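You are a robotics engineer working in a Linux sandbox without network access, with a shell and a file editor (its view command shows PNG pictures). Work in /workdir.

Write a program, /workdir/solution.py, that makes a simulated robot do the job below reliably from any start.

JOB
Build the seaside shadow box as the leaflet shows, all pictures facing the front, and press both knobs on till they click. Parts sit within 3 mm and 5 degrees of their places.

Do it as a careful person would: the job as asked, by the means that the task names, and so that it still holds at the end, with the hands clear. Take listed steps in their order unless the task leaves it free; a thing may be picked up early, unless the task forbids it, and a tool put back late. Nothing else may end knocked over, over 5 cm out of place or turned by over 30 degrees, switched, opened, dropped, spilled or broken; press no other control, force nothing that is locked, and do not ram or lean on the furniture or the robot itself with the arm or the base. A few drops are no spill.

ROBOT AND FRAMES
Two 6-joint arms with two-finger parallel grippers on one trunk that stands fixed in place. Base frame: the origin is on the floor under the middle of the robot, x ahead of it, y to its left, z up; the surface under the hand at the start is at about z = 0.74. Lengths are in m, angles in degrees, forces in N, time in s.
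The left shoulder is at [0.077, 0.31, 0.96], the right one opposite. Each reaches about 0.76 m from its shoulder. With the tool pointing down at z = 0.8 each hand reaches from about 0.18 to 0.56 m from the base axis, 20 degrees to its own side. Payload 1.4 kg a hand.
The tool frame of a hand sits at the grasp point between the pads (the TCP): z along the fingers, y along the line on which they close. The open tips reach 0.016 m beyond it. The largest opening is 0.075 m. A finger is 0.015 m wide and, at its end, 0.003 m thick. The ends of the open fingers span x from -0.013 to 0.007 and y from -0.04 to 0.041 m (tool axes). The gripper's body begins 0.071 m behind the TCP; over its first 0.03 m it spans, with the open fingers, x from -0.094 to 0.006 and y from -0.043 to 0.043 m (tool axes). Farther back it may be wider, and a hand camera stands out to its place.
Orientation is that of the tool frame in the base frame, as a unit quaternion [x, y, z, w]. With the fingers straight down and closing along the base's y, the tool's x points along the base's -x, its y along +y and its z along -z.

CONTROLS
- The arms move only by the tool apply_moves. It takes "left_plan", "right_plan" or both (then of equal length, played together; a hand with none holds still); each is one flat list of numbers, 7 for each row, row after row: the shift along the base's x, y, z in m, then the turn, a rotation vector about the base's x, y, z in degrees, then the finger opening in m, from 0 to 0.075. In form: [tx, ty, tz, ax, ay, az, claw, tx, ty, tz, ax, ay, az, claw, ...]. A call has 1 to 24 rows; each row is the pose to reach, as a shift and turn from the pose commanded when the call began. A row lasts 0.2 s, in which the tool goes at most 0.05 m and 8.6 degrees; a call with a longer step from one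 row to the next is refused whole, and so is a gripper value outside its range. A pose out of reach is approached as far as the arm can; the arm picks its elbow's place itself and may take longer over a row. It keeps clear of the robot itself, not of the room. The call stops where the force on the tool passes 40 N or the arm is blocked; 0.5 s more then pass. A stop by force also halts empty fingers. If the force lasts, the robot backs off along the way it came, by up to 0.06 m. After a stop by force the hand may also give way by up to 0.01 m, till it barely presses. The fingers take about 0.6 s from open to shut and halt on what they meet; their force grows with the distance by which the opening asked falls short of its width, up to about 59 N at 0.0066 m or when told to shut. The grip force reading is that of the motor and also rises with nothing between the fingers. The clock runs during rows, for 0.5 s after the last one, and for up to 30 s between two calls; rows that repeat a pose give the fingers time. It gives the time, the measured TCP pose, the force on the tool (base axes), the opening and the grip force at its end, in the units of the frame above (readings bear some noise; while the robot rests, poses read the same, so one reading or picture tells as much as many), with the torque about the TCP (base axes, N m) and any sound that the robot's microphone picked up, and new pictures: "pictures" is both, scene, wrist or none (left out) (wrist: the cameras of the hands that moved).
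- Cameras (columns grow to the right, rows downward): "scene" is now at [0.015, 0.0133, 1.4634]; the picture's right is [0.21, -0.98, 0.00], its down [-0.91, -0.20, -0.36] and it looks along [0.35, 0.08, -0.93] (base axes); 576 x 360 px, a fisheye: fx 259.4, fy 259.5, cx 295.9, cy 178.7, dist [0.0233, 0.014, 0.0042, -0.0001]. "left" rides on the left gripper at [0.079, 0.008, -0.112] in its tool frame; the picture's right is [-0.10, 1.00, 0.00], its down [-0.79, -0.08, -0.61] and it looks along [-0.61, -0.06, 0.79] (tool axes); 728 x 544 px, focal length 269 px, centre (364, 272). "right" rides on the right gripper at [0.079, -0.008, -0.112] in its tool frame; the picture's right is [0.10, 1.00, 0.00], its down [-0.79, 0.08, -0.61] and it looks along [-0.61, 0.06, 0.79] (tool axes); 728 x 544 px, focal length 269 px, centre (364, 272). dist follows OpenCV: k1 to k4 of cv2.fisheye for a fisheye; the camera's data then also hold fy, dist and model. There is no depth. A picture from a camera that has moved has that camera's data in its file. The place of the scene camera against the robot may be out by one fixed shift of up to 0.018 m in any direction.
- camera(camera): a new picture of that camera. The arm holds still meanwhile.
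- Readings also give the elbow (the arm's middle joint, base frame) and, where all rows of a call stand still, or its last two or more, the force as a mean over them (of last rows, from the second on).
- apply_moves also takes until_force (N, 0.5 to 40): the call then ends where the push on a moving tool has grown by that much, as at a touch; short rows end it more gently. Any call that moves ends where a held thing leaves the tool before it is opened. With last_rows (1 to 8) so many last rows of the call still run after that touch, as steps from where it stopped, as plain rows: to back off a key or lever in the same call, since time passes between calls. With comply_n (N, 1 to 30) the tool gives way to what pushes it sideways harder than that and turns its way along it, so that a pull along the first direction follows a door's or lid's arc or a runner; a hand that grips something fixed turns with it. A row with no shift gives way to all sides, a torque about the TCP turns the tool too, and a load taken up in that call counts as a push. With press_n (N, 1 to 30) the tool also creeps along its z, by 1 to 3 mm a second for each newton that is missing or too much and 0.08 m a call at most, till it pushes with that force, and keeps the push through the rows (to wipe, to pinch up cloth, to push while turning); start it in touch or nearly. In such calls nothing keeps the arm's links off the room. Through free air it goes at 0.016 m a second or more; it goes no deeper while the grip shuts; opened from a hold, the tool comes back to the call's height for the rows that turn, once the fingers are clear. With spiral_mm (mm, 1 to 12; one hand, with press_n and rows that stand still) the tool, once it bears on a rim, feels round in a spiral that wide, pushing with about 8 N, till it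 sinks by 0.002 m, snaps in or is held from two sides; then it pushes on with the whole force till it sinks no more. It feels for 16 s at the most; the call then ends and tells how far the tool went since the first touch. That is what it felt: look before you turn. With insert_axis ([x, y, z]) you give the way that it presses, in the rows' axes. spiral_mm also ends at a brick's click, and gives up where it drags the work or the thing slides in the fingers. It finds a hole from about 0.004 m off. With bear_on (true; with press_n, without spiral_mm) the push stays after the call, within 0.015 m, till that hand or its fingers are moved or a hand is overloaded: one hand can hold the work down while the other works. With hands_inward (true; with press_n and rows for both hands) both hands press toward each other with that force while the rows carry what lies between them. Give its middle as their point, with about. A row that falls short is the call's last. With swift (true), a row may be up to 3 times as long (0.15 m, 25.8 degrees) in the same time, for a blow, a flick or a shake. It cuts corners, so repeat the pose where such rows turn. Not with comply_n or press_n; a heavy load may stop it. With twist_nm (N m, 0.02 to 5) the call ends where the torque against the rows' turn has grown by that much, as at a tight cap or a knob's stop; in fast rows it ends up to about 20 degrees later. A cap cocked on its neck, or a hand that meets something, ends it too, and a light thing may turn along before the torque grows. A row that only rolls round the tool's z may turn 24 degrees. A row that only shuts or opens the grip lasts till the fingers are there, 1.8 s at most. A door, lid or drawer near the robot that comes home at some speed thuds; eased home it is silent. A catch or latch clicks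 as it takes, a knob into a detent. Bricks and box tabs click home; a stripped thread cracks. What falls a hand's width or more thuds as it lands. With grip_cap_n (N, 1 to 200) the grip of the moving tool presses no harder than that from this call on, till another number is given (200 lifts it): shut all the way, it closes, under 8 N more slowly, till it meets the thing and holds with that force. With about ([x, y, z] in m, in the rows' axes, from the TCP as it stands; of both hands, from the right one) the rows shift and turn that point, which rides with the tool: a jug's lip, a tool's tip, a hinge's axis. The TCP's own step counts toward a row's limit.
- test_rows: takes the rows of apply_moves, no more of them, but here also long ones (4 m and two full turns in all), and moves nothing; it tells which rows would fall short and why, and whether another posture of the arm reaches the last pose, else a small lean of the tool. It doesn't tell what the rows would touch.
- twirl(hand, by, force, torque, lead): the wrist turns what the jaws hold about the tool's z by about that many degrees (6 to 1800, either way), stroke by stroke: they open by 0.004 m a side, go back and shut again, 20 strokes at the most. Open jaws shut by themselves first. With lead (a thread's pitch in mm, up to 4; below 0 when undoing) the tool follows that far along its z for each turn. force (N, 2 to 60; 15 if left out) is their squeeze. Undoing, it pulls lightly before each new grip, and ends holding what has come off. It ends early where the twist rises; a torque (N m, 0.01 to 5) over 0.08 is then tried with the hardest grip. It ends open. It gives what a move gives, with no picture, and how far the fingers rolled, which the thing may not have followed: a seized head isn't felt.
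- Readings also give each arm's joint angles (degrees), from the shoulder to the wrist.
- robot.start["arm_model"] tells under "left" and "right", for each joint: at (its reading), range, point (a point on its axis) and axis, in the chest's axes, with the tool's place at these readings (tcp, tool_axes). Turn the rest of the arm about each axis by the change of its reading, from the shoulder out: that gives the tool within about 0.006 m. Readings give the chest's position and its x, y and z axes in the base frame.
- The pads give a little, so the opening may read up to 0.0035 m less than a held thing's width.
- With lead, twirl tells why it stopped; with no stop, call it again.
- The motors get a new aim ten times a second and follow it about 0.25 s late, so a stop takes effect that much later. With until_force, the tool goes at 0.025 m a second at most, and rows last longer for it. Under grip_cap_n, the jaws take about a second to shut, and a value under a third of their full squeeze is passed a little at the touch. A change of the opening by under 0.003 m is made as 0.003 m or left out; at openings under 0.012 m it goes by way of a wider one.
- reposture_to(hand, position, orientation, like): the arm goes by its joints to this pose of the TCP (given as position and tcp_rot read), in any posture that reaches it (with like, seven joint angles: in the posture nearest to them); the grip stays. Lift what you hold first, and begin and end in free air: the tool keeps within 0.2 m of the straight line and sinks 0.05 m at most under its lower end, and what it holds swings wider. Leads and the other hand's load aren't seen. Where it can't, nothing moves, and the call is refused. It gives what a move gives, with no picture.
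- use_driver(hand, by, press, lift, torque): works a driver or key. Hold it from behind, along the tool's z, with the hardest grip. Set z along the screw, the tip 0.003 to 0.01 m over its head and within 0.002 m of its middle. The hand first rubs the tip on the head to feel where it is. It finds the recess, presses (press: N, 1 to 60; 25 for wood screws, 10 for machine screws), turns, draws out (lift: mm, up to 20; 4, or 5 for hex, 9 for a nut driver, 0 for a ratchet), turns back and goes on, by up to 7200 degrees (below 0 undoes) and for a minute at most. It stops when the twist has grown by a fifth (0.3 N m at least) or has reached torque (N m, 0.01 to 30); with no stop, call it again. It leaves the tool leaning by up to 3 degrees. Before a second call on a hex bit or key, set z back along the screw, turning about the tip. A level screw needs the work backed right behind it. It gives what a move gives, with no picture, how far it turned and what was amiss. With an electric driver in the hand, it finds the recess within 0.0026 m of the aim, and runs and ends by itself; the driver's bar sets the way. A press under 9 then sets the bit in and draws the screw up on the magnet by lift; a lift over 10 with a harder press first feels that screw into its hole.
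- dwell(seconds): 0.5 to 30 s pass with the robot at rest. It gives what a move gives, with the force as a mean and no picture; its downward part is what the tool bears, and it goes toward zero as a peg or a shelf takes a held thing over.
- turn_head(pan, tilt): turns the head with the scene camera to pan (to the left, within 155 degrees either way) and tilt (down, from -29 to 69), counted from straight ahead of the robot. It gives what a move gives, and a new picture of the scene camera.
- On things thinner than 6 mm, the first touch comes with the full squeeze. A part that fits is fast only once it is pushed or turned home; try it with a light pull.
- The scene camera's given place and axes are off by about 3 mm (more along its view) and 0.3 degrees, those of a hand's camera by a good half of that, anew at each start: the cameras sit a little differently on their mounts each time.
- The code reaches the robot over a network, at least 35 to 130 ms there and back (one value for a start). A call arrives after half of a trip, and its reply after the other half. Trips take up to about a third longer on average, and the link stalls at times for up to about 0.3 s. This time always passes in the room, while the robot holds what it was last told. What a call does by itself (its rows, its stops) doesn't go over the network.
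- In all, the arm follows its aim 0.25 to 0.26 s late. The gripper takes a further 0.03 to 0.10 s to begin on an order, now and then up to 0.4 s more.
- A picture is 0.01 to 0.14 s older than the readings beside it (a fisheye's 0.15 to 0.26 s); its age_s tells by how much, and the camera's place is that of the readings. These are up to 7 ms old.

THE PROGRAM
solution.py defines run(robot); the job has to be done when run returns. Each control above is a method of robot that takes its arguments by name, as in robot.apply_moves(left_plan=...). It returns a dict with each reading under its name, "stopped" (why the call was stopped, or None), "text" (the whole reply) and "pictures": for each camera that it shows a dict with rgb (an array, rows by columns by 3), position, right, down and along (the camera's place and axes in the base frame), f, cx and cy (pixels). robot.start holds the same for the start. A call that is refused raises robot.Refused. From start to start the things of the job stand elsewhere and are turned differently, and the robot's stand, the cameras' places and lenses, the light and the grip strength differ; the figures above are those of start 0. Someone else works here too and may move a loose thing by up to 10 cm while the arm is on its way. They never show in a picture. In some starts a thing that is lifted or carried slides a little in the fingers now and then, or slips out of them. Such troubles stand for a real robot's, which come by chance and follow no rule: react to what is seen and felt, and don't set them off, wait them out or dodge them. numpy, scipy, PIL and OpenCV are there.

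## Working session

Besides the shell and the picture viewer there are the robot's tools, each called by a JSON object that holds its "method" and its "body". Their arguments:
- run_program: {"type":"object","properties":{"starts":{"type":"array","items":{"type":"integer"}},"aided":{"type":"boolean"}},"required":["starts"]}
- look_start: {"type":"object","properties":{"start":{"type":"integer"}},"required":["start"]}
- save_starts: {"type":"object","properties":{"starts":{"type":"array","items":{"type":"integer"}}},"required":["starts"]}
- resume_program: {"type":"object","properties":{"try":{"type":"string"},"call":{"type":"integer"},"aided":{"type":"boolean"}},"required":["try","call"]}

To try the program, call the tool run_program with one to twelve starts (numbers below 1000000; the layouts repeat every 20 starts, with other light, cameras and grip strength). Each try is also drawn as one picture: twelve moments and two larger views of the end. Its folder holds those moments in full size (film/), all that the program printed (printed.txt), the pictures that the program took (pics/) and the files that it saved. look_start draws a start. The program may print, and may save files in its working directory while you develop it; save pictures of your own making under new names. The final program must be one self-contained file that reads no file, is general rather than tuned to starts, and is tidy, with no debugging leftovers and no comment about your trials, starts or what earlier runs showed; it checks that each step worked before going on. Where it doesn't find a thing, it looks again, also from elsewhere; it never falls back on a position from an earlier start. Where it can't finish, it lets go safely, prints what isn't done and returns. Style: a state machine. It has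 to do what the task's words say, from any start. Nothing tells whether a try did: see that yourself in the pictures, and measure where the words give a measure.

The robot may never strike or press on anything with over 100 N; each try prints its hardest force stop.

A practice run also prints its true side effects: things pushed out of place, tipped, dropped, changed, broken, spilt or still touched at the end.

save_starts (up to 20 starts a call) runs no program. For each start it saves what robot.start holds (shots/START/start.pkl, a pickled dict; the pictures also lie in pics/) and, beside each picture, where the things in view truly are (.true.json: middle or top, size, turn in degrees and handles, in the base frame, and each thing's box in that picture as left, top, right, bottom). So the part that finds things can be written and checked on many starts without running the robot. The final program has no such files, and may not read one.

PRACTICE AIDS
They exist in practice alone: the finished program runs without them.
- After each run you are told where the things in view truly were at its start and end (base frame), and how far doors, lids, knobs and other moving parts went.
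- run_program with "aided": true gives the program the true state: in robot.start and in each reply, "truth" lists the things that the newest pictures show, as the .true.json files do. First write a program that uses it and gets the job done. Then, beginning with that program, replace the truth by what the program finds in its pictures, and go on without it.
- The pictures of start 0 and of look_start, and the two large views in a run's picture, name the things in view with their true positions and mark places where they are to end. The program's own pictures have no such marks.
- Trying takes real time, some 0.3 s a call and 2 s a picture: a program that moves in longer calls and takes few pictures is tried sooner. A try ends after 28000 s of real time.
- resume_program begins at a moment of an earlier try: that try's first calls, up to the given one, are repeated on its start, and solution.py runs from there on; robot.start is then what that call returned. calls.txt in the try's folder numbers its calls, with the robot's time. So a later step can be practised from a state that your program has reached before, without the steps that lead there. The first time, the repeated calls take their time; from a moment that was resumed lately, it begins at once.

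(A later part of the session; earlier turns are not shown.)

```bash
cd /workdir && cat src/20_render.py src/30_track.py
```

```text
# ---------------------------------------------------------------------------
# Meshes and a small renderer
# ---------------------------------------------------------------------------
class Mesh:
    """Convex, flat-coloured faces, and the boxes that bound them. Sizes are given in mm and kept in m."""

    def __init__(self):
        self.faces, self.colours, self.normals, self.shades, self.solids = [], [], [], [], []

    def fill(self, corners):
        low, high = np.min(corners, 0) * MM, np.max(corners, 0) * MM
        self.solids.append((shift(*(low + high) / 2), (high - low) / 2))
        return self

    def face(self, corners, colour, outward, shade=None):
        corners = np.array(corners, float) * MM
        normal = np.cross(corners - corners.mean(0), np.roll(corners, -1, 0) - corners.mean(0)).sum(0)
        size = np.linalg.norm(normal)
        if size > 1e-12:
            self.faces.append(corners)
            self.normals.append(normal / size * (1 if normal @ outward >= 0 else -1))
            self.colours.append(colour)
            self.shades.append(np.nan if shade is None else shade)
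        return self

    def loft(self, first, second, colour, ends=(True, True)):
        """The convex solid between two rings of corners. An end may have a colour of its own."""
        first, second = np.array(first, float), np.array(second, float)
        middle = (first.mean(0) + second.mean(0)) / 2
        for k in range(len(first)):
            quad = np.array([first[k - 1], first[k], second[k], second[k - 1]])
            self.face(quad, colour, quad.mean(0) - middle)
        for ring, end in zip((first, second), ends):
            if end:
                self.face(ring, colour if end is True else end, ring.mean(0) - middle)
        return self.fill(np.vstack([first, second]))

    def block(self, xs, ys, zs, colour, top=True):
        ring = [(xs[0], ys[0]), (xs[1], ys[0]), (xs[1], ys[1]), (xs[0], ys[1])]
        return self.loft([(x, y, zs[0]) for x, y in ring], [(x, y, zs[1]) for x, y in ring], colour, (True, top))

    def drum(self, x, y, zs, radii, colour, top=True):
        rings = [[(x + u, y + v, z) for u, v in disc(0, 0, r)] for z, r in zip(zs, radii)]
        return self.loft(*rings, colour, (False, top))

    def add(self, other, T=np.eye(4)):
        self.faces += [apply(T, face) for face in other.faces]
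        self.normals += [T[:3, :3] @ normal for normal in other.normals]
        self.colours += other.colours
        self.shades += other.shades
        self.solids += [(T @ middle, half) for middle, half in other.solids]
        return self

    def skin(self, spacing=0.016):
        """Points on the outsides of the bounding boxes."""
        points = []
        for middle, half in self.solids:
            grid = np.stack(np.meshgrid(*(np.linspace(-h, h, 2 + int(2 * h / spacing)) for h in half)), -1)
            points.append(apply(middle, grid[(np.abs(grid) > half - 1e-9).sum(-1) >= 2]))
        return np.vstack(points)

    def footprint(self):
        """The corners of the rectangle on which the mesh stands."""
        low, high = self.packed().corners.min(0), self.corners.max(0)
        return np.array([(low[0], low[1], 0), (high[0], low[1], 0), (high[0], high[1], 0), (low[0], high[1], 0)])

    def size(self):
        return np.ptp(self.packed().corners, axis=0).max()

    def packed(self):
        if getattr(self, "count", None) != len(self.faces):
            self.count = len(self.faces)
            self.corners = np.vstack(self.faces)
            self.starts = np.cumsum([0] + [len(face) for face in self.faces])
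            self.table = np.array(self.normals), np.array(self.colours, float), np.array(self.shades)
        return self


def disc(x, y, radius, count=16):
    angles = np.arange(count) * 2 * np.pi / count
    return np.c_[x + radius * np.cos(angles), y + radius * np.sin(angles)]


class Lens:
    """A pinhole camera's focal length, centre and picture size, in pixels."""

    def __init__(self, f, cx, cy, width, height):
        self.f, self.cx, self.cy, self.width, self.height = f, cx, cy, width, height

    def project(self, points):
        points = np.atleast_2d(points)
        return points[:, :2] / np.maximum(points[:, 2:], 1e-3) * self.f + (self.cx, self.cy)

    def rays(self, pixels):
        pixels = np.atleast_2d(pixels)
        return np.c_[(pixels - (self.cx, self.cy)) / self.f, np.ones(len(pixels))]

    def scaled(self, factor):
        return Lens(self.f * factor, (self.cx + 0.5) * factor - 0.5, (self.cy + 0.5) * factor - 0.5,
                    int(self.width * factor), int(self.height * factor))

    def cropped(self, x0, y0, x1, y1):
        return Lens(self.f, self.cx - x0, self.cy - y0, x1 - x0, y1 - y0)


def clip_near(corners, near=0.012):
    kept = []
    for a, b in zip(corners, np.roll(corners, -1, 0)):
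        if a[2] >= near:
            kept.append(a)
        if (a[2] >= near) != (b[2] >= near):
            kept.append(a + (b - a) * (near - a[2]) / (b[2] - a[2]))
    return np.array(kept)


def render(items, camera, lens, fine=2):
    """Draws (mesh, pose) items from a camera pose, fine times oversampled.

    Gives the colour picture, and for each of its pixels the nearest item within it
    (-1 for the table) and that item's inverse depth.
    """
    big = lens.scaled(fine)
    nearness = np.zeros((big.height, big.width), np.float32)
    index = np.zeros(nearness.shape, np.int32)
    xs = ((np.arange(big.width) - big.cx) / big.f).astype(np.float32)
    ys = ((np.arange(big.height) - big.cy) / big.f).astype(np.float32)
    palette, owners = [np.array([TABLE_COLOUR], float)], [-1]
    to_camera = inverse(camera)
    for number, (mesh, T) in enumerate(items):
        normals, colours, shades = mesh.packed().table
        upward = np.clip(normals @ T[2, :3], 0, 1)
        palette.append(colours * np.where(np.isnan(shades), 0.66 + 0.34 * upward, shades)[:, None])
        local = to_camera @ T
        points = apply(local, mesh.corners)
        normals = normals @ local[:3, :3].T
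        firsts = mesh.starts[:-1]
        offsets = (normals * points[firsts]).sum(1)
        pixels = big.project(points)
        low, high = np.minimum.reduceat(pixels, firsts), np.maximum.reduceat(pixels, firsts)
        closest = np.minimum.reduceat(points[:, 2], firsts)
        inside = (high >= 0).all(1) & (low < (big.width, big.height)).all(1)
        ahead = np.maximum.reduceat(points[:, 2], firsts) > 0.012
        for k in np.flatnonzero((offsets < -1e-6) & ahead & (inside | (closest < 0.012))):
            span = slice(mesh.starts[k], mesh.starts[k + 1])
            outline = pixels[span] if closest[k] >= 0.012 else big.project(clip_near(points[span]))
            x0, y0 = np.maximum(np.ceil(outline.min(0)), 0).astype(int)
            x1, y1 = np.minimum(np.floor(outline.max(0)) + 1, (big.width, big.height)).astype(int)
            if x1 <= x0 or y1 <= y0:
                continue
            following = np.concatenate([outline[1:], outline[:1]])
            rise = following[:, 1] - outline[:, 1]
            along = (np.arange(y0, y1)[:, None] - outline[:, 1]) / np.where(rise == 0, 1e-12, rise)
            crossing = outline[:, 0] + along * (following[:, 0] - outline[:, 0])
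            met = (along >= 0) & (along <= 1)
            left = np.where(met, crossing, 1e9).min(1).astype(np.float32)[:, None]
            right = np.where(met, crossing, -1e9).max(1).astype(np.float32)[:, None]
            columns = np.arange(x0, x1, dtype=np.float32)
            a, b, c = (normals[k] / offsets[k]).astype(np.float32)
            here = (a * xs[x0:x1] + c) + (b * ys[y0:y1])[:, None]
            window = nearness[y0:y1, x0:x1]
            wins = (columns >= left) & (columns <= right) & (here > window)
            np.copyto(window, here, where=wins)
            np.copyto(index[y0:y1, x0:x1], len(owners) + k, where=wins)
        owners += [number] * len(offsets)
    size = (lens.width, lens.height)
    colour = cv2.resize(np.take(np.vstack(palette).astype(np.uint8), index, 0), size, interpolation=cv2.INTER_AREA)
    middle = slice(fine // 2, None, fine)
    return colour, np.take(np.array(owners, np.int16), index[middle, middle]), nearness[middle, middle]


# ---------------------------------------------------------------------------
# Comparing a rendered view with a real picture
# ---------------------------------------------------------------------------
BEHIND = 0.85  # what has less than this share of a thing's nearness lies well behind it
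CHANNELS = np.array([[0.33, 0.45, 0.22], [1.5, -1.5, 0.0], [-0.6, -0.6, 1.2]], np.float32)


def features(rgb, blur=0.7):
    """Log brightness and two log colour ratios: steps in them hardly depend on the light."""
    return cv2.transform(np.log(cv2.GaussianBlur(rgb.astype(np.float32), (0, 0), blur) + 14), CHANNELS)


def gradients(image):
    return (cv2.Sobel(image, cv2.CV_32F, 1, 0, scale=0.125), cv2.Sobel(image, cv2.CV_32F, 0, 1, scale=0.125))


def sample(image, x, y):
    return cv2.remap(image, x.astype(np.float32), y.astype(np.float32), cv2.INTER_LINEAR,
                     borderMode=cv2.BORDER_REPLICATE)


class Picture:
    """A pinhole picture, with its features at full, half and quarter size."""

    def __init__(self, rgb, lens):
        self.rgb, self.lens, self.levels = rgb, lens, {}

    def level(self, shrink):
        if shrink not in self.levels:
            lens = self.lens.scaled(1 / shrink)
            whole = self.rgb[:lens.height * shrink, :lens.width * shrink]
            small = cv2.resize(whole, (lens.width, lens.height), interpolation=cv2.INTER_AREA)
            self.levels[shrink] = lens, features(small)
        return self.levels[shrink]


def camera_pose(shot):
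    axes = np.array([shot["right"], shot["down"], shot["along"]]).T
    return pose(shot["position"], Rotation.from_matrix(axes).as_matrix())


def hand_picture(shot):
    height, width = shot["rgb"].shape[:2]
    return Picture(shot["rgb"], Lens(shot["f"], shot["cx"] - 0.5, shot["cy"] - 0.5, width, height))


def overhead_picture(shot):
    """The fisheye's picture as a pinhole camera in its place would take it, looking straight down; and that pose."""
    lens = Lens(320, 340, 400, 680, 380)
    overhead = pose(shot["position"], np.array([[0, -1, 0], [-1, 0, 0], [0, 0, -1.0]]))
    pixels = np.mgrid[:lens.height, :lens.width][::-1].reshape(2, -1).T
    rays = lens.rays(pixels) @ (inverse(camera_pose(shot)) @ overhead)[:3, :3].T
    radius = np.hypot(rays[:, 0], rays[:, 1]) + 1e-9
    angle = np.arctan2(radius, rays[:, 2])
    scale = angle * np.polyval([*shot["dist"][::-1], 1], angle ** 2) / radius
    x, y = (shot[centre] - 0.5 + shot[focal] * rays[:, k] * scale
            for k, (centre, focal) in enumerate((("cx", "f"), ("cy", "fy"))))
    maps = (values.reshape(lens.height, lens.width).astype(np.float32) for values in (x, y))
    return Picture(cv2.remap(shot["rgb"], *maps, cv2.INTER_CUBIC, borderMode=cv2.BORDER_REPLICATE), lens), overhead


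def window_round(items, camera, lens, margin):
    """The part of the picture in which the items lie, or None."""
    points = np.vstack([apply(inverse(camera) @ T, mesh.packed().corners) for mesh, T in items])
    if points[:, 2].max() < 0.02:
        return None
    pixels = lens.project(points)
    x0, y0 = np.maximum(pixels.min(0) - margin, 0).astype(int)
    x1, y1 = np.minimum(pixels.max(0) + margin, (lens.width, lens.height)).astype(int)
    return (x0, y0, x1, y1) if min(x1 - x0, y1 - y0) > 8 else None


class Edges:
    """Points on the edges of a rendered view, and how well the picture matches them when shifted.

    targets are the items whose edges count, others only stand in front or behind, and
    no point is used that a screen (a part of the robot) may hide.
    """
    STEP = 0.5

    def __init__(self, picture, camera, targets, others=(), screens=(), shrink=1, reach=4, most=500):
        lens, real = picture.level(shrink)
        self.count = 0
        window = window_round(targets, camera, lens, 8)
        if window is None:
            return
        crop = lens.cropped(*window)
        colour, owner, nearness = render([*targets, *others, *screens], camera, crop, 2 if shrink < 4 else 3)
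        drawn = features(colour)
        gx, gy = gradients(drawn)
        xx, xy, yy = (np.einsum("ijk,ijk->ij", a, b) for a, b in ((gx, gx), (gx, gy), (gy, gy)))
        strength = np.sqrt(xx + yy)
        usable = strength > 0.045
        screening = cv2.dilate(nearness * (owner >= len(targets) + len(others)), disc_kernel(max(2, 4 // shrink)))
        usable &= screening < BEHIND * cv2.dilate(nearness * (owner < len(targets)), np.ones((3, 3)))
        usable[:4] = usable[-4:] = usable[:, :4] = usable[:, -4:] = False
        v, u = np.nonzero(usable)
        if not len(u):
            return
        angle = 0.5 * np.arctan2(2 * xy[v, u], xx[v, u] - yy[v, u])
        normal = np.c_[np.cos(angle), np.sin(angle)]
        across = np.rint(normal).astype(int)
        ridge = ((strength[v, u] >= strength[v + across[:, 1], u + across[:, 0]])
                 & (strength[v, u] > strength[v - across[:, 1], u - across[:, 0]]))
        u, v, normal = u[ridge], v[ridge], normal[ridge]
        around = np.array([(0, 0), (1, 0), (-1, 0), (0, 1), (0, -1), (1, 1), (1, -1), (-1, 1), (-1, -1)])
        us, vs = u[:, None] + around[:, 0], v[:, None] + around[:, 1]
        pick = np.arange(len(u)), nearness[vs, us].argmax(1)
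        item, near = owner[vs, us][pick], nearness[vs, us][pick]
        chosen = []
        for number in range(len(targets)):
            own = np.flatnonzero(item == number)
            chosen.append(own[np.random.default_rng(0).permutation(len(own))[:most]])
        chosen = np.concatenate(chosen)
        self.count = len(chosen)
        if not self.count:
            return
        self.item, self.normal = item[chosen], normal[chosen]
        local = np.c_[u, v][chosen].astype(float)
        self.pixel = local + window[:2]
        self.point = crop.rays(local) / near[chosen, None]
        self.focal = lens.f
        self.shifts = np.arange(-reach, reach + 0.01, self.STEP)
        self._match(drawn, local, real, reach)

    def _slopes(self, image, pixels, half):
        """The change of the features across each edge, smoothed along it."""
        steps = np.arange(-half - self.STEP, half + self.STEP + 0.01, self.STEP)
        nx, ny = self.normal[:, :1], self.normal[:, 1:]
        values = sum(sample(image, pixels[:, :1] + nx * steps - ny * side, pixels[:, 1:] + ny * steps + nx * side)
                     for side in (-1.2, 0, 1.2)) / 3
        return (values[:, 2:] - values[:, :-2]) / (2 * self.STEP)

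    def _match(self, drawn, local, real, reach, half=3.0):
        """Scores each shift. Where the colours agree the brightness may step the wrong way, as it does in shadows."""
        taper = np.exp(-0.5 * (np.arange(-half, half + 0.01, self.STEP) / 2.0) ** 2).astype(np.float32)
        wanted, seen = self._slopes(drawn, local, half), self._slopes(real, self.pixel, half + reach)
        windows = np.lib.stride_tricks.sliding_window_view(seen, len(taper), 1)
        products = np.einsum("nsct,ntc->cns", windows, wanted * taper[:, None])
        light, colour = products[0], products[1] + products[2]
        product = colour + np.maximum(light, np.minimum(-0.7 * light, 2 * colour))
        energy = np.lib.stride_tricks.sliding_window_view((seen ** 2).sum(2), len(taper), 1) @ taper
        self.contrast = np.sqrt((wanted ** 2).sum(2) @ taper)
        floor = (0.22 * self.contrast[:, None]) ** 2 + 0.035 ** 2
        self.score = product / (self.contrast[:, None] * np.sqrt(energy + floor))

    def peaks(self, expected, spread):
        """For each point, the best match near the expected shift: its shift and its score."""
        rows = np.arange(self.count)
        inner = self.score[:, 1:-1]
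        summit = (inner >= self.score[:, :-2]) & (inner > self.score[:, 2:])
        merit = np.where(summit, inner - 0.15 * ((self.shifts[1:-1] - expected[:, None]) / spread) ** 2, -1e9)
        best = merit.argmax(1) + 1
        before, at, after = (self.score[rows, best + k] for k in (-1, 0, 1))
        fraction = np.clip(0.5 * (after - before) / np.maximum(2 * at - before - after, 1e-6), -1, 1)
        return self.shifts[best] + fraction * self.STEP, np.where(summit.any(1), at, 0)

    def solve(self, maps, blurs, prior, start, trusted):
        """The step that best lays the edges on the picture, given a prior (information, mean 0).

        For each target, maps holds its step in the camera's frame for a unit of each unknown,
        blurs the spread of that step which no picture removes, and trusted whether to use it.
        start is the step that the rendering already contains. Gives the whole step, the
        information that the picture adds, and each point's agreement from 0 to 1.
        """
        slopes = pixel_slopes(self.point, self.normal, self.focal)
        members = [np.flatnonzero(self.item == number) for number in range(len(maps))]
        step, expected = np.zeros(len(start)), np.zeros(self.count)
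        spread = max(self.shifts[-1] * 0.6, 1.0)
        for _ in range(9):
            found, score = self.peaks(expected, spread)
            agreement = np.clip((score - 0.3) / 0.4, 0, 1) / (1 + ((found - expected) / (0.8 * spread)) ** 2) ** 2
            weighted = slopes * (0.8 * agreement * np.minimum(self.contrast / 0.3, 1))[:, None]
            information, pull = np.zeros(prior.shape), -prior @ start
            for own, moves, blur, used in zip(members, maps, blurs, trusted):
                if used and len(own):
                    sharp = weighted[own].T @ slopes[own]
                    softened = moves.T @ np.linalg.inv(np.eye(6) + sharp @ blur)
                    information += softened @ sharp @ moves
                    pull += softened @ (weighted[own].T @ found[own])
            step = np.linalg.solve(information + prior, pull)
            expected = (slopes * (maps @ step)[self.item]).sum(1)
            spread = max(spread * 0.7, 0.9)
        return start + step, information, np.clip((score - 0.3) / 0.3, 0, 1) * (np.abs(found - expected) < 1.2)


def pixel_slopes(points, directions, focal):
    """How far points move along directions in the picture, in pixels, for a step in the camera's frame."""
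    x, y, z = np.atleast_2d(points).T
    nx, ny = np.asarray(directions, float).T
    by_shift = focal * np.c_[nx / z, ny / z, -(nx * x + ny * y) / z ** 2]
    return np.c_[by_shift, np.cross(points, by_shift)]


def disc_kernel(radius):
    return cv2.getStructuringElement(cv2.MORPH_ELLIPSE, (2 * radius + 1, 2 * radius + 1))


def direction_field(image):
    """Gradients scaled to about unit length wherever there is an edge."""
    field = np.dstack(gradients(image))
    return field / np.sqrt((field ** 2).sum(2, keepdims=True) + 0.06 ** 2)
```

```bash
cd /workdir && cat src/40_parts.py src/50_belief.py
```

```text
# ---------------------------------------------------------------------------
# The kit. Every part has x to the right, y to the back and z up from its foot (mm).
# ---------------------------------------------------------------------------
TABLE_Z = 0.74
BOARD_TOP, FLOOR_TOP, POST_TOP, PIN_TOP, LID_THICKNESS, SOCKET_DEPTH = 7.0, 12.0, 103.0, 118.5, 5.8, 8.6
PINS = (np.array([-80.5, -54.5]), np.array([80.5, 54.5]))

TABLE_COLOUR, SAND, SEA, BEECH = (200, 172, 130), (200, 182, 124), (72, 142, 190), (205, 172, 122)
WALNUT, WALNUT_TOP, PLYWOOD, SLATE = (128, 82, 54), (158, 110, 80), (165, 118, 88), (104, 108, 112)
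WHITE, RED, YELLOW, GREEN = (235, 230, 222), (180, 42, 44), (220, 175, 45), (80, 150, 70)
PALE_BLUE, TEAL, NAVY, CHARCOAL = (170, 205, 225), (85, 165, 165), (35, 85, 150), (62, 62, 64)


def rectangle(x0, x1, z0, z1):
    return [(x0, z0), (x1, z0), (x1, z1), (x0, z1)]


def stroke(a, b, width):
    a, b = np.array(a, float), np.array(b, float)
    side = np.array([b[1] - a[1], a[0] - b[0]]) * width / 2 / np.linalg.norm(b - a)
    return [a - side, b - side, b + side, a + side]


def plate(pieces, paint=(), edge=PLYWOOD, back=BEECH):
    """A 4 mm plate from convex (outline, colour) pieces, with painted shapes on its front."""
    mesh = Mesh()
    for outline, colour in pieces:
        mesh.loft([(x, -2, z) for x, z in outline], [(x, 2, z) for x, z in outline], edge, (colour, back or colour))
    for layer, (outline, colour) in enumerate(paint):
        for side in (-1, 1)[:1 if back else 2]:
            mesh.face([(x, side * (2.02 + 0.002 * layer), z) for x, z in outline], colour, (0, side, 0))
    return mesh


def tab(length, colour=PLYWOOD, height=9.5):
    return rectangle(-length / 2, length / 2, 0, height), colour


def breakers(length, count, top, drop, colour, foam, tab_length):
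    width = length / count
    arc = [(width / 2 * s, top - drop * s * s) for s in np.linspace(1, -1, 7)]
    pieces, paint = [tab(tab_length)], []
    for middle in (np.arange(count) - (count - 1) / 2) * width:
        foot = [(middle - width / 2, 9.5), (middle + width / 2, 9.5)]
        pieces.append((foot + [(middle + x, z) for x, z in arc], foam))
        paint.append((foot + [(middle + x, z - 2.6) for x, z in arc], colour))
    return plate(pieces, paint)


def huts_mesh():
    pieces, paint = [tab(30)], []
    for x, colour in ((-20, RED), (0, YELLOW), (20, GREEN)):
        foot = [(x - 10, 9.5), (x + 10, 9.5)]
        pieces.append((foot + [(x + 10, 35.7), (x, 45), (x - 10, 35.7)], WHITE))
        paint += [(foot + [(x + 10, 33.2), (x, 42.3), (x - 10, 33.2)], colour),
                  (rectangle(x - 4.2, x + 4.2, 13.2, 32), WHITE), (disc(x, 37.8, 2.1, 8), WHITE)]
    return plate(pieces, paint)


def boat_mesh():
    return plate([tab(18, (45, 110, 160), 21.5), ([(-15, 21.5), (15, 21.5), (22, 31.5), (-22, 31.5)], RED),
                  ([(-20.5, 31.5), (21, 31.5), (11, 47), (-10.6, 47)], WHITE),
                  ([(-10.6, 47), (11, 47), (1, 62), (-1, 62)], WHITE)],
                 [([(-17, 33.5), (-2, 33.5), (-2, 58)], YELLOW), (rectangle(-1, 1, 31.5, 62), WALNUT),
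                  ([(-18.5, 27.2), (18.5, 27.2), (19.5, 29), (-19.5, 29)], WHITE)])


def pier_mesh():
    return plate([tab(38), (rectangle(-34, 34, 9.5, 44), (105, 165, 195)), (rectangle(-28, -2, 44, 54), WHITE),
                  ([(-30, 54), (0, 54), (-9, 61), (-21, 61)], GREEN)],
                 [(rectangle(-34, 34, 40, 44), WALNUT)]
                 + [(rectangle(x - 1.2, x + 1.2, 9.5, 40), WALNUT) for x in range(-30, 31, 10)]
                 + [(rectangle(x - 1.5, x + 1.5, 46, 52), (35, 55, 90)) for x in (-24, -18, -12, -6)])


def lighthouse_mesh():
    def band(z0, z1):
        a, b = (10.3 - (z - 25) * 4 / 45 for z in (z0, z1))
        return [(-a, z0), (a, z0), (b, z1), (-b, z1)]

    return plate([tab(22), ([(-18, 9.5), (18, 9.5), (16, 20), (11, 25), (-12, 25), (-17, 21)], (105, 95, 88)),
                  (band(25, 70), RED), (rectangle(-8.3, 8.3, 70, 73), (35, 32, 30)),
                  (rectangle(-5, 5, 73, 79.7), YELLOW), ([(-6.8, 79.7), (6.8, 79.7), (0, 87)], RED)],
                 [(band(z0, z1), WHITE) for z0, z1 in ((25, 31.7), (39.5, 46.7), (54.5, 61.7))])


def wheel_mesh():
    cabins = disc(0, 58, 23.5, 12)
    return plate([tab(26), (disc(0, 58, 29, 24), PALE_BLUE),
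                  ([(-19.7, 9.5), (19.7, 9.5), (10.5, 31.5), (-10.5, 31.5)], PALE_BLUE)],
                 [(stroke((0, 58), (x, 9.5), 2.5), (70, 82, 92)) for x in (-16, 16)]
                 + [(disc(x, z, 3.7, 10), (RED, YELLOW, (125, 75, 165))[k % 3]) for k, (x, z) in enumerate(cabins)]
                 + [(disc(0, 58, 3, 10), RED)])


def side_mesh():
    return plate([(rectangle(-50, 50, 0, 90), WHITE)],
                 [(rectangle(x, x + 8, 0, 90), TEAL) for x in range(-44, 44, 16)], WHITE, None)


def sky_mesh():
    return plate([(rectangle(-76, 76, 0, 90), (125, 180, 230))],
                 [(rectangle(-76, 76, 0, 30.5), (50, 115, 170)), (disc(15, 73, 9), (245, 210, 70))], BEECH, BEECH)


def pane_mesh():
    """Only the border that is printed on both faces is drawn; through the glass it looks dark."""
    border = [rectangle(-76, -66, 0, 90), rectangle(66, 76, 0, 90), rectangle(-66, 66, 83.2, 90),
              rectangle(-66, 66, 0, 4.6)]
    border += [[(66 * s, z), (62.8 * s, z), (66 * s, z + rise)]
               for s in (-1, 1) for z, rise in ((4.6, 3.2), (83.2, -3.2))]
    mesh = Mesh().fill([(-76, -2, 0), (76, 2, 90)])
    for outline, side in itertools.product(border, (-1, 1)):
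        corners = [(x, 2 * side, z) for x, z in outline]
        mesh.face(corners, (215, 210, 208), (0, side, 0)).face(corners, (105, 110, 110), (0, -side, 0))
    return mesh


def add_socket(mesh, x, y, z, length, height, colour, floor, slot=4.7, wall=3.0, lead=1.0):
    def ring(grow, level):
        a, b = (length + slot - 4) / 2 + grow, slot / 2 + grow
        return np.array([(u, v, level) for u, v in rectangle(x - a, x + a, y - b, y + b)])

    rings = [ring(wall, z), ring(wall, z + height), ring(lead, z + height), ring(0, z + height - 1.5 * lead),
             ring(0, z + 0.05)]
    up = np.array([0, 0, 1])
    for k, outward in enumerate(np.array([(-1, 0, 0), (0, -1, 0), (1, 0, 0), (0, 1, 0)])):
        for a, b, facing, shade in zip(rings, rings[1:], (outward, up, up, -outward), (0.6, 1, 0.92, 0.42)):
            mesh.face([a[k - 1], a[k], b[k], b[k - 1]], colour, facing, shade)
    mesh.face(rings[-1], floor, up, 0.7).fill(np.vstack(rings))


def post_mesh():
    """A corner post with its two grooves; its outer corner is at the origin."""
    mesh, neck = Mesh(), POST_TOP - 1.5
    pillars = ((-11.6, 0, -11.6, 0, (1, 0, 1, 0)), (-16, -7.9, -16, -7.9, (0, 1, 0, 1)),
               (-16, -11.6, -3.3, 0, (0, 0, 1, 0)), (-3.3, 0, -16, -11.6, (1, 0, 0, 0)))
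    for x0, x1, y0, y1, grooved in pillars:
        low = rectangle(x0, x1, y0, y1)
        high = rectangle(*(np.array([x0, x1, y0, y1]) + 1.2 * np.array(grooved) * (1, -1, 1, -1)))
        for k, (outward, side) in enumerate((((-1, 0, 0), 0), ((0, -1, 0), 2), ((1, 0, 0), 1), ((0, 1, 0), 3))):
            a, b = low[k - 1], low[k]
            mesh.face([(*a, FLOOR_TOP), (*b, FLOOR_TOP), (*b, neck), (*a, neck)], WALNUT, outward,
                      0.25 if grooved[side] else None)
            mesh.face([(*a, neck), (*b, neck), (*high[k], POST_TOP), (*high[k - 1], POST_TOP)], WALNUT, outward)
        mesh.face([(*corner, POST_TOP) for corner in high], WALNUT_TOP, (0, 0, 1))
    return mesh.fill([(-16, -16, FLOOR_TOP), (0, 0, POST_TOP)])


# For each cutout: its mesh, the length of its tab, its holder on the board, its socket in the box,
# the height to which the fingertips reach down, and where along it they may pinch.
CUTOUTS = {
    "surf": (breakers(128, 7, 25, 4.5, (165, 205, 200), WHITE, 60), 60, (-62, -105), (0, -36), 12.5, (-18, 0, 18)),
    "beach huts": (huts_mesh(), 30, (85, -105), (-36, -17), 27, (0,)),
    "boat": (boat_mesh(), 18, (85, -50), (38, -17), 32, (0,)),
    "wave": (breakers(132, 6, 36, 4.5, NAVY, (130, 170, 215), 76), 76, (-62, -50), (0, 1), 19, (-11, 0, 5, 11)),
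    "pier": (pier_mesh(), 38, (-75, 10), (-32, 19), 37, (-12,)),
    "lighthouse": (lighthouse_mesh(), 22, (95, 10), (48, 21), 54, (0,)),
    "big wheel": (wheel_mesh(), 26, (15, 10), (4, 37), 60, (0,)),
}
SIDE_HOLDERS, SKY_HOLDER, PANE_HOLDER, RAILS = ((66, 85), (-66, 85)), (-30, 115), (-30, 60), (-108, 48)
HOLDER_DEPTH = 12.0


def box_mesh():
    mesh, post = Mesh().block((-88, 88), (-62, 62), (0, FLOOR_TOP), WALNUT, SAND), post_mesh()
    mesh.face([(x, -62.1, z) for x, z in rectangle(-28, 28, 1, 11)], (190, 145, 50), (0, -1, 0))
    for x, y in rectangle(-1, 1, -1, 1):
        mesh.add(post, pose((88 * x * MM, 62 * y * MM, 0), np.diag([x, y, 1.0])))
    for x, y in PINS:
        mesh.drum(x, y, (POST_TOP, PIN_TOP - 2), (3, 3), BEECH, False)
        mesh.drum(x, y, (PIN_TOP - 2, PIN_TOP), (3, 1.8), BEECH)
    for name, (_, length, _, (x, y), _, _) in CUTOUTS.items():
        add_socket(mesh, x, y, FLOOR_TOP, length, SOCKET_DEPTH,
                   (205, 185, 130) if name in ("surf", "beach huts") else SEA, (120, 105, 80))
    return mesh


def board_mesh(holders, rails=()):
    mesh = Mesh().block((-140, 140), (-140, 140), (0, BOARD_TOP), CHARCOAL, SLATE)
    for (x, y), length, depth in holders:
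        add_socket(mesh, x, y, BOARD_TOP, length, depth, BEECH, CHARCOAL)
    for x in rails:
        mesh.block((x - 4, x + 4), (-100, -20), (BOARD_TOP, 15.5), BEECH)
    return mesh


def lid_mesh():
    mesh, top = Mesh(), LID_THICKNESS
    for s in (-1, 1):
        mesh.block((-88, 88), (44 * s, 62 * s), (0, top), WALNUT, WALNUT_TOP)
        mesh.block((68 * s, 88 * s), (-44, 44), (0, top), WALNUT, WALNUT_TOP)
        mesh.block((70 * s, 83.3 * s), (-7, 7), (top, 17), WALNUT)
    for x, y in PINS:
        mesh.face([(*corner, top + 0.05) for corner in disc(x, y, 3.5)], (50, 34, 24), (0, 0, 1))
    return mesh.block((-83, 83), (-7, 7), (17, 27.3), WALNUT, WALNUT_TOP)


def knob_mesh():
    return Mesh().drum(0, 0, (0, 14.3), (9, 9), RED, False).drum(0, 0, (14.3, 17), (9, 6.6), (195, 52, 54))


def leaflet_mesh():
    """The leaflet on its easel, with its title and pictures as plain patches."""
    patches = [(rectangle(-182, -20, 272, 284), (130, 128, 126)), (rectangle(-143, -58, 18, 80), (140, 112, 95)),
               (rectangle(52, 148, 14, 80), (155, 118, 70))]
    patches += [(rectangle(x - 29, x + 29, z, z + 46), (178, 170, 160))
                for x in (-150, -50, 50, 150) for z in (102, 186)]
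    sheet = plate([(rectangle(-210, 210, 0, 297), WHITE)], patches, WHITE, WHITE)
    return Mesh().add(sheet, turn("x", -30) @ shift(y=2 * MM)).block((-210, 210), (6, 185), (0, 4), WHITE)


# ---------------------------------------------------------------------------
# The hand, in the tool frame (mm)
# ---------------------------------------------------------------------------
FINGER_TIP = 16 * MM
# Up the finger: height, far edge, thickness.
FINGER_PROFILE = np.array([(15.7, -3.8, 2.8), (9.2, -12, 3.9), (-0.8, -21.6, 5.5), (-12.8, -31.5, 7.9),
                           (-25.8, -44.5, 13.3), (-34, -55, 16.6), (-41, -67, 19.5), (-46.5, -80, 21.7),
                           (-50.5, -94, 23.4), (-61, -94, 26)])
MIRROR = pose(matrix=np.diag([1.0, -1.0, 1.0]))
DOWN = pose(matrix=np.diag([-1.0, 1.0, -1.0]))


def finger_rings(heights):
    rings = []
    for z in heights:
        far, thick = (np.interp(-z, -FINGER_PROFILE[:, 0], FINGER_PROFILE[:, k]) for k in (1, 2))
        inner = (15.7 - z) * 0.038
        rings.append([(far, inner, z), (6.6, inner, z), (6.6, thick, z), (far, 0.2 * inner + 0.8 * thick, z)])
    return np.array(rings)


def finger_mesh():
    mesh, rings = Mesh(), finger_rings(FINGER_PROFILE[:, 0])
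    for lower, upper in zip(rings, rings[1:]):
        mesh.loft(lower, upper, (50, 50, 52))
    mesh.shades = [1.0] * len(mesh.shades)
    return mesh


FINGER = finger_mesh()
CARRIAGE = Mesh().block((-94, 8), (-28, 29), (-72, -53), CHARCOAL)
PALM = (Mesh().block((-94, 7), (-50, 50), (-100, -62), CHARCOAL).drum(-44, 0, (-200, -100), (34, 34), CHARCOAL)
        .block((69, 89), (-16, 16), (-140, -124), CHARCOAL))


def hand_items(T, width):
    jaws = T @ shift(y=width / 2), T @ MIRROR @ shift(y=width / 2)
    return [(mesh, jaw) for mesh in (FINGER, CARRIAGE) for jaw in jaws] + [(PALM, T)]


def finger_probes():
    """Points on a finger's outer face, and closely along its far edge, which overhangs what is pinched."""
    rings = finger_rings(np.arange(15.7, -62, -7.0))
    edge = finger_rings(np.interp(np.linspace(0, 8, 21), range(10), FINGER_PROFILE[:, 0]))
    return np.vstack([rings[:, 2] + share * (rings[:, 3] - rings[:, 2]) for share in (0, 0.33, 0.67)]
                     + [edge[:, 0], edge[:, 3], (edge[:, 0] + edge[:, 3])[10:] / 2])


FINGER_PROBES = finger_probes()


def hand_probes(width):
    """Balls (x, y, z, radius in m) that outline the hand with its camera."""
    outer = FINGER_PROBES + (0, width / 2 / MM, 0)
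    fingers = np.c_[np.vstack([outer, outer * (1, -1, 1)]), np.zeros(2 * len(outer))]
    body = [(x, y, -74, 12) for x in np.linspace(-82, -5, 6) for y in np.linspace(-36, 36, 5)]
    wrist = [(-44, 0, -115, 40), (-44, 0, -165, 45), (20, 0, -122, 8), (45, 0, -120, 8), (82, 0, -117, 22)]
    return np.vstack([fingers, body, wrist]) * MM
# ---------------------------------------------------------------------------
# The belief: where everything is, and how surely (one Kalman filter)
# ---------------------------------------------------------------------------
def sigmas(mm, degrees):
    """Standard deviations of a step, from shifts in mm and turns in degrees (one for all, or one per axis)."""
    return np.r_[np.broadcast_to(mm, 3) * MM, np.radians(np.broadcast_to(degrees, 3))]


def flat(mm, degrees):
    """Standard deviations for a thing that stands on a level surface."""
    return sigmas((mm, mm, 0.1), (0.03, 0.03, degrees))


class Thing:
    """Anything with a pose against a parent (None for the base frame)."""

    def __init__(self, name, mesh, parent, local):
        self.name, self.mesh, self.parent, self.local = name, mesh, parent, local
        self.slopes, self.span = np.eye(6), None

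    def pose(self):
        return self.local if self.parent is None else self.parent.pose() @ self.local

    def item(self):
        return self.mesh, self.pose()

    def advance(self, step):
        self.local = self.local @ nudge(step)

    def rides_on(self, other):
        return self is other or (self.parent is not None and self.parent.rides_on(other))


class Joints(Thing):
    """The tool's pose as the motors read it, corrected by an offset for each joint."""

    def __init__(self, chain, shoulder):
        super().__init__("joints", None, shoulder, np.eye(4))
        self.chain, self.offsets = chain, np.zeros(6)
        self.reading, self.angles, self.places = chain.tool, chain.rest, None

    def advance(self, step):
        self.offsets = self.offsets + np.degrees(step)
        self.local, self.places, self.slopes = self.chain.forward(self.angles + self.offsets)

    def read(self, reading):
        self.reading, self.angles = reading, self.chain.solve(reading)[0]
        self.advance(np.zeros(6))


class Belief:
    """The things, and the joint covariance of a small step of each against its parent."""

    def __init__(self):
        self.things, self.spread = [], np.zeros((0, 0))

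    def add(self, thing, sigma):
        size = len(self.spread)
        thing.span, self.spread = slice(size, size + 6), np.pad(self.spread, (0, 6))
        self.things.append(thing)
        self.loosen(thing, sigma)
        return thing

    def loosen(self, thing, sigma, about=np.eye(4)):
        """The thing may have moved by so much, about a frame given in its own."""
        root = adjoint(about) * sigma
        self.spread[thing.span, thing.span] += root @ root.T

    def fade(self, thing, share, sigma):
        """Keeps only a share of what is known of the thing's step."""
        self.spread[thing.span] *= share
        self.spread[:, thing.span] *= share
        self.loosen(thing, sigma * np.sqrt(1 - share ** 2))

    def put(self, thing, parent, local, sigma):
        thing.parent, thing.local = parent, local
        self.fade(thing, 0, sigma)

    def slopes(self, thing):
        """The thing's step, in its own frame, for a unit of each unknown."""
        result, back, link = np.zeros((6, len(self.spread))), inverse(thing.pose()), thing
        while link is not None:
            result[:, link.span] = adjoint(back @ link.pose()) @ link.slopes
            link = link.parent
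        return result

    def slopes_from(self, viewer, thing):
        """The thing's step against a viewer, in the viewer's frame."""
        return adjoint(inverse(viewer.pose()) @ thing.pose()) @ self.slopes(thing) - self.slopes(viewer)

    def attach(self, thing, parent):
        """From now on the thing rides on another parent."""
        before, place = self.slopes(thing), thing.pose()
        thing.parent, thing.local = parent, place if parent is None else inverse(parent.pose()) @ place
        change = np.eye(len(self.spread))
        change[thing.span] += before - self.slopes(thing)
        self.spread = change @ self.spread @ change.T

    @contextlib.contextmanager
    def riding(self, things, carrier):
        """For a while, some loose things ride on a carrier."""
        for thing in things:
            self.attach(thing, carrier)
        try:
            yield
        finally:
            for thing in things:
                self.attach(thing, None)

    def gain(self, rows, noise):
        return self.spread @ rows.T @ np.linalg.inv(rows @ self.spread @ rows.T + np.diag(np.square(noise)))

    def tell(self, rows, surprise, noise):
        """Takes in a measurement: rows times the unknowns are surprise, give or take noise."""
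        gain = self.gain(rows, noise)
        self.advance(gain @ surprise)
        self.spread = self.spread - gain @ rows @ self.spread

    def steer(self, thing, local, about, axes, sigma):
        """The thing is now at a new pose against its parent, as far as some axes of a frame in it go."""
        rows = np.zeros((6, len(self.spread)))
        rows[:, thing.span] = adjoint(inverse(about))
        self.tell(rows[axes], step_of(inverse(thing.local @ about) @ local @ about)[axes], sigma[axes])

    def advance(self, step):
        for thing in self.things:
            thing.advance(step[thing.span])

    def state(self):
        return self.spread.copy(), [dict(vars(thing)) for thing in self.things]

    def restore(self, state):
        self.spread = state[0].copy()
        for thing, values in zip(self.things, state[1]):
            vars(thing).update(values)
```

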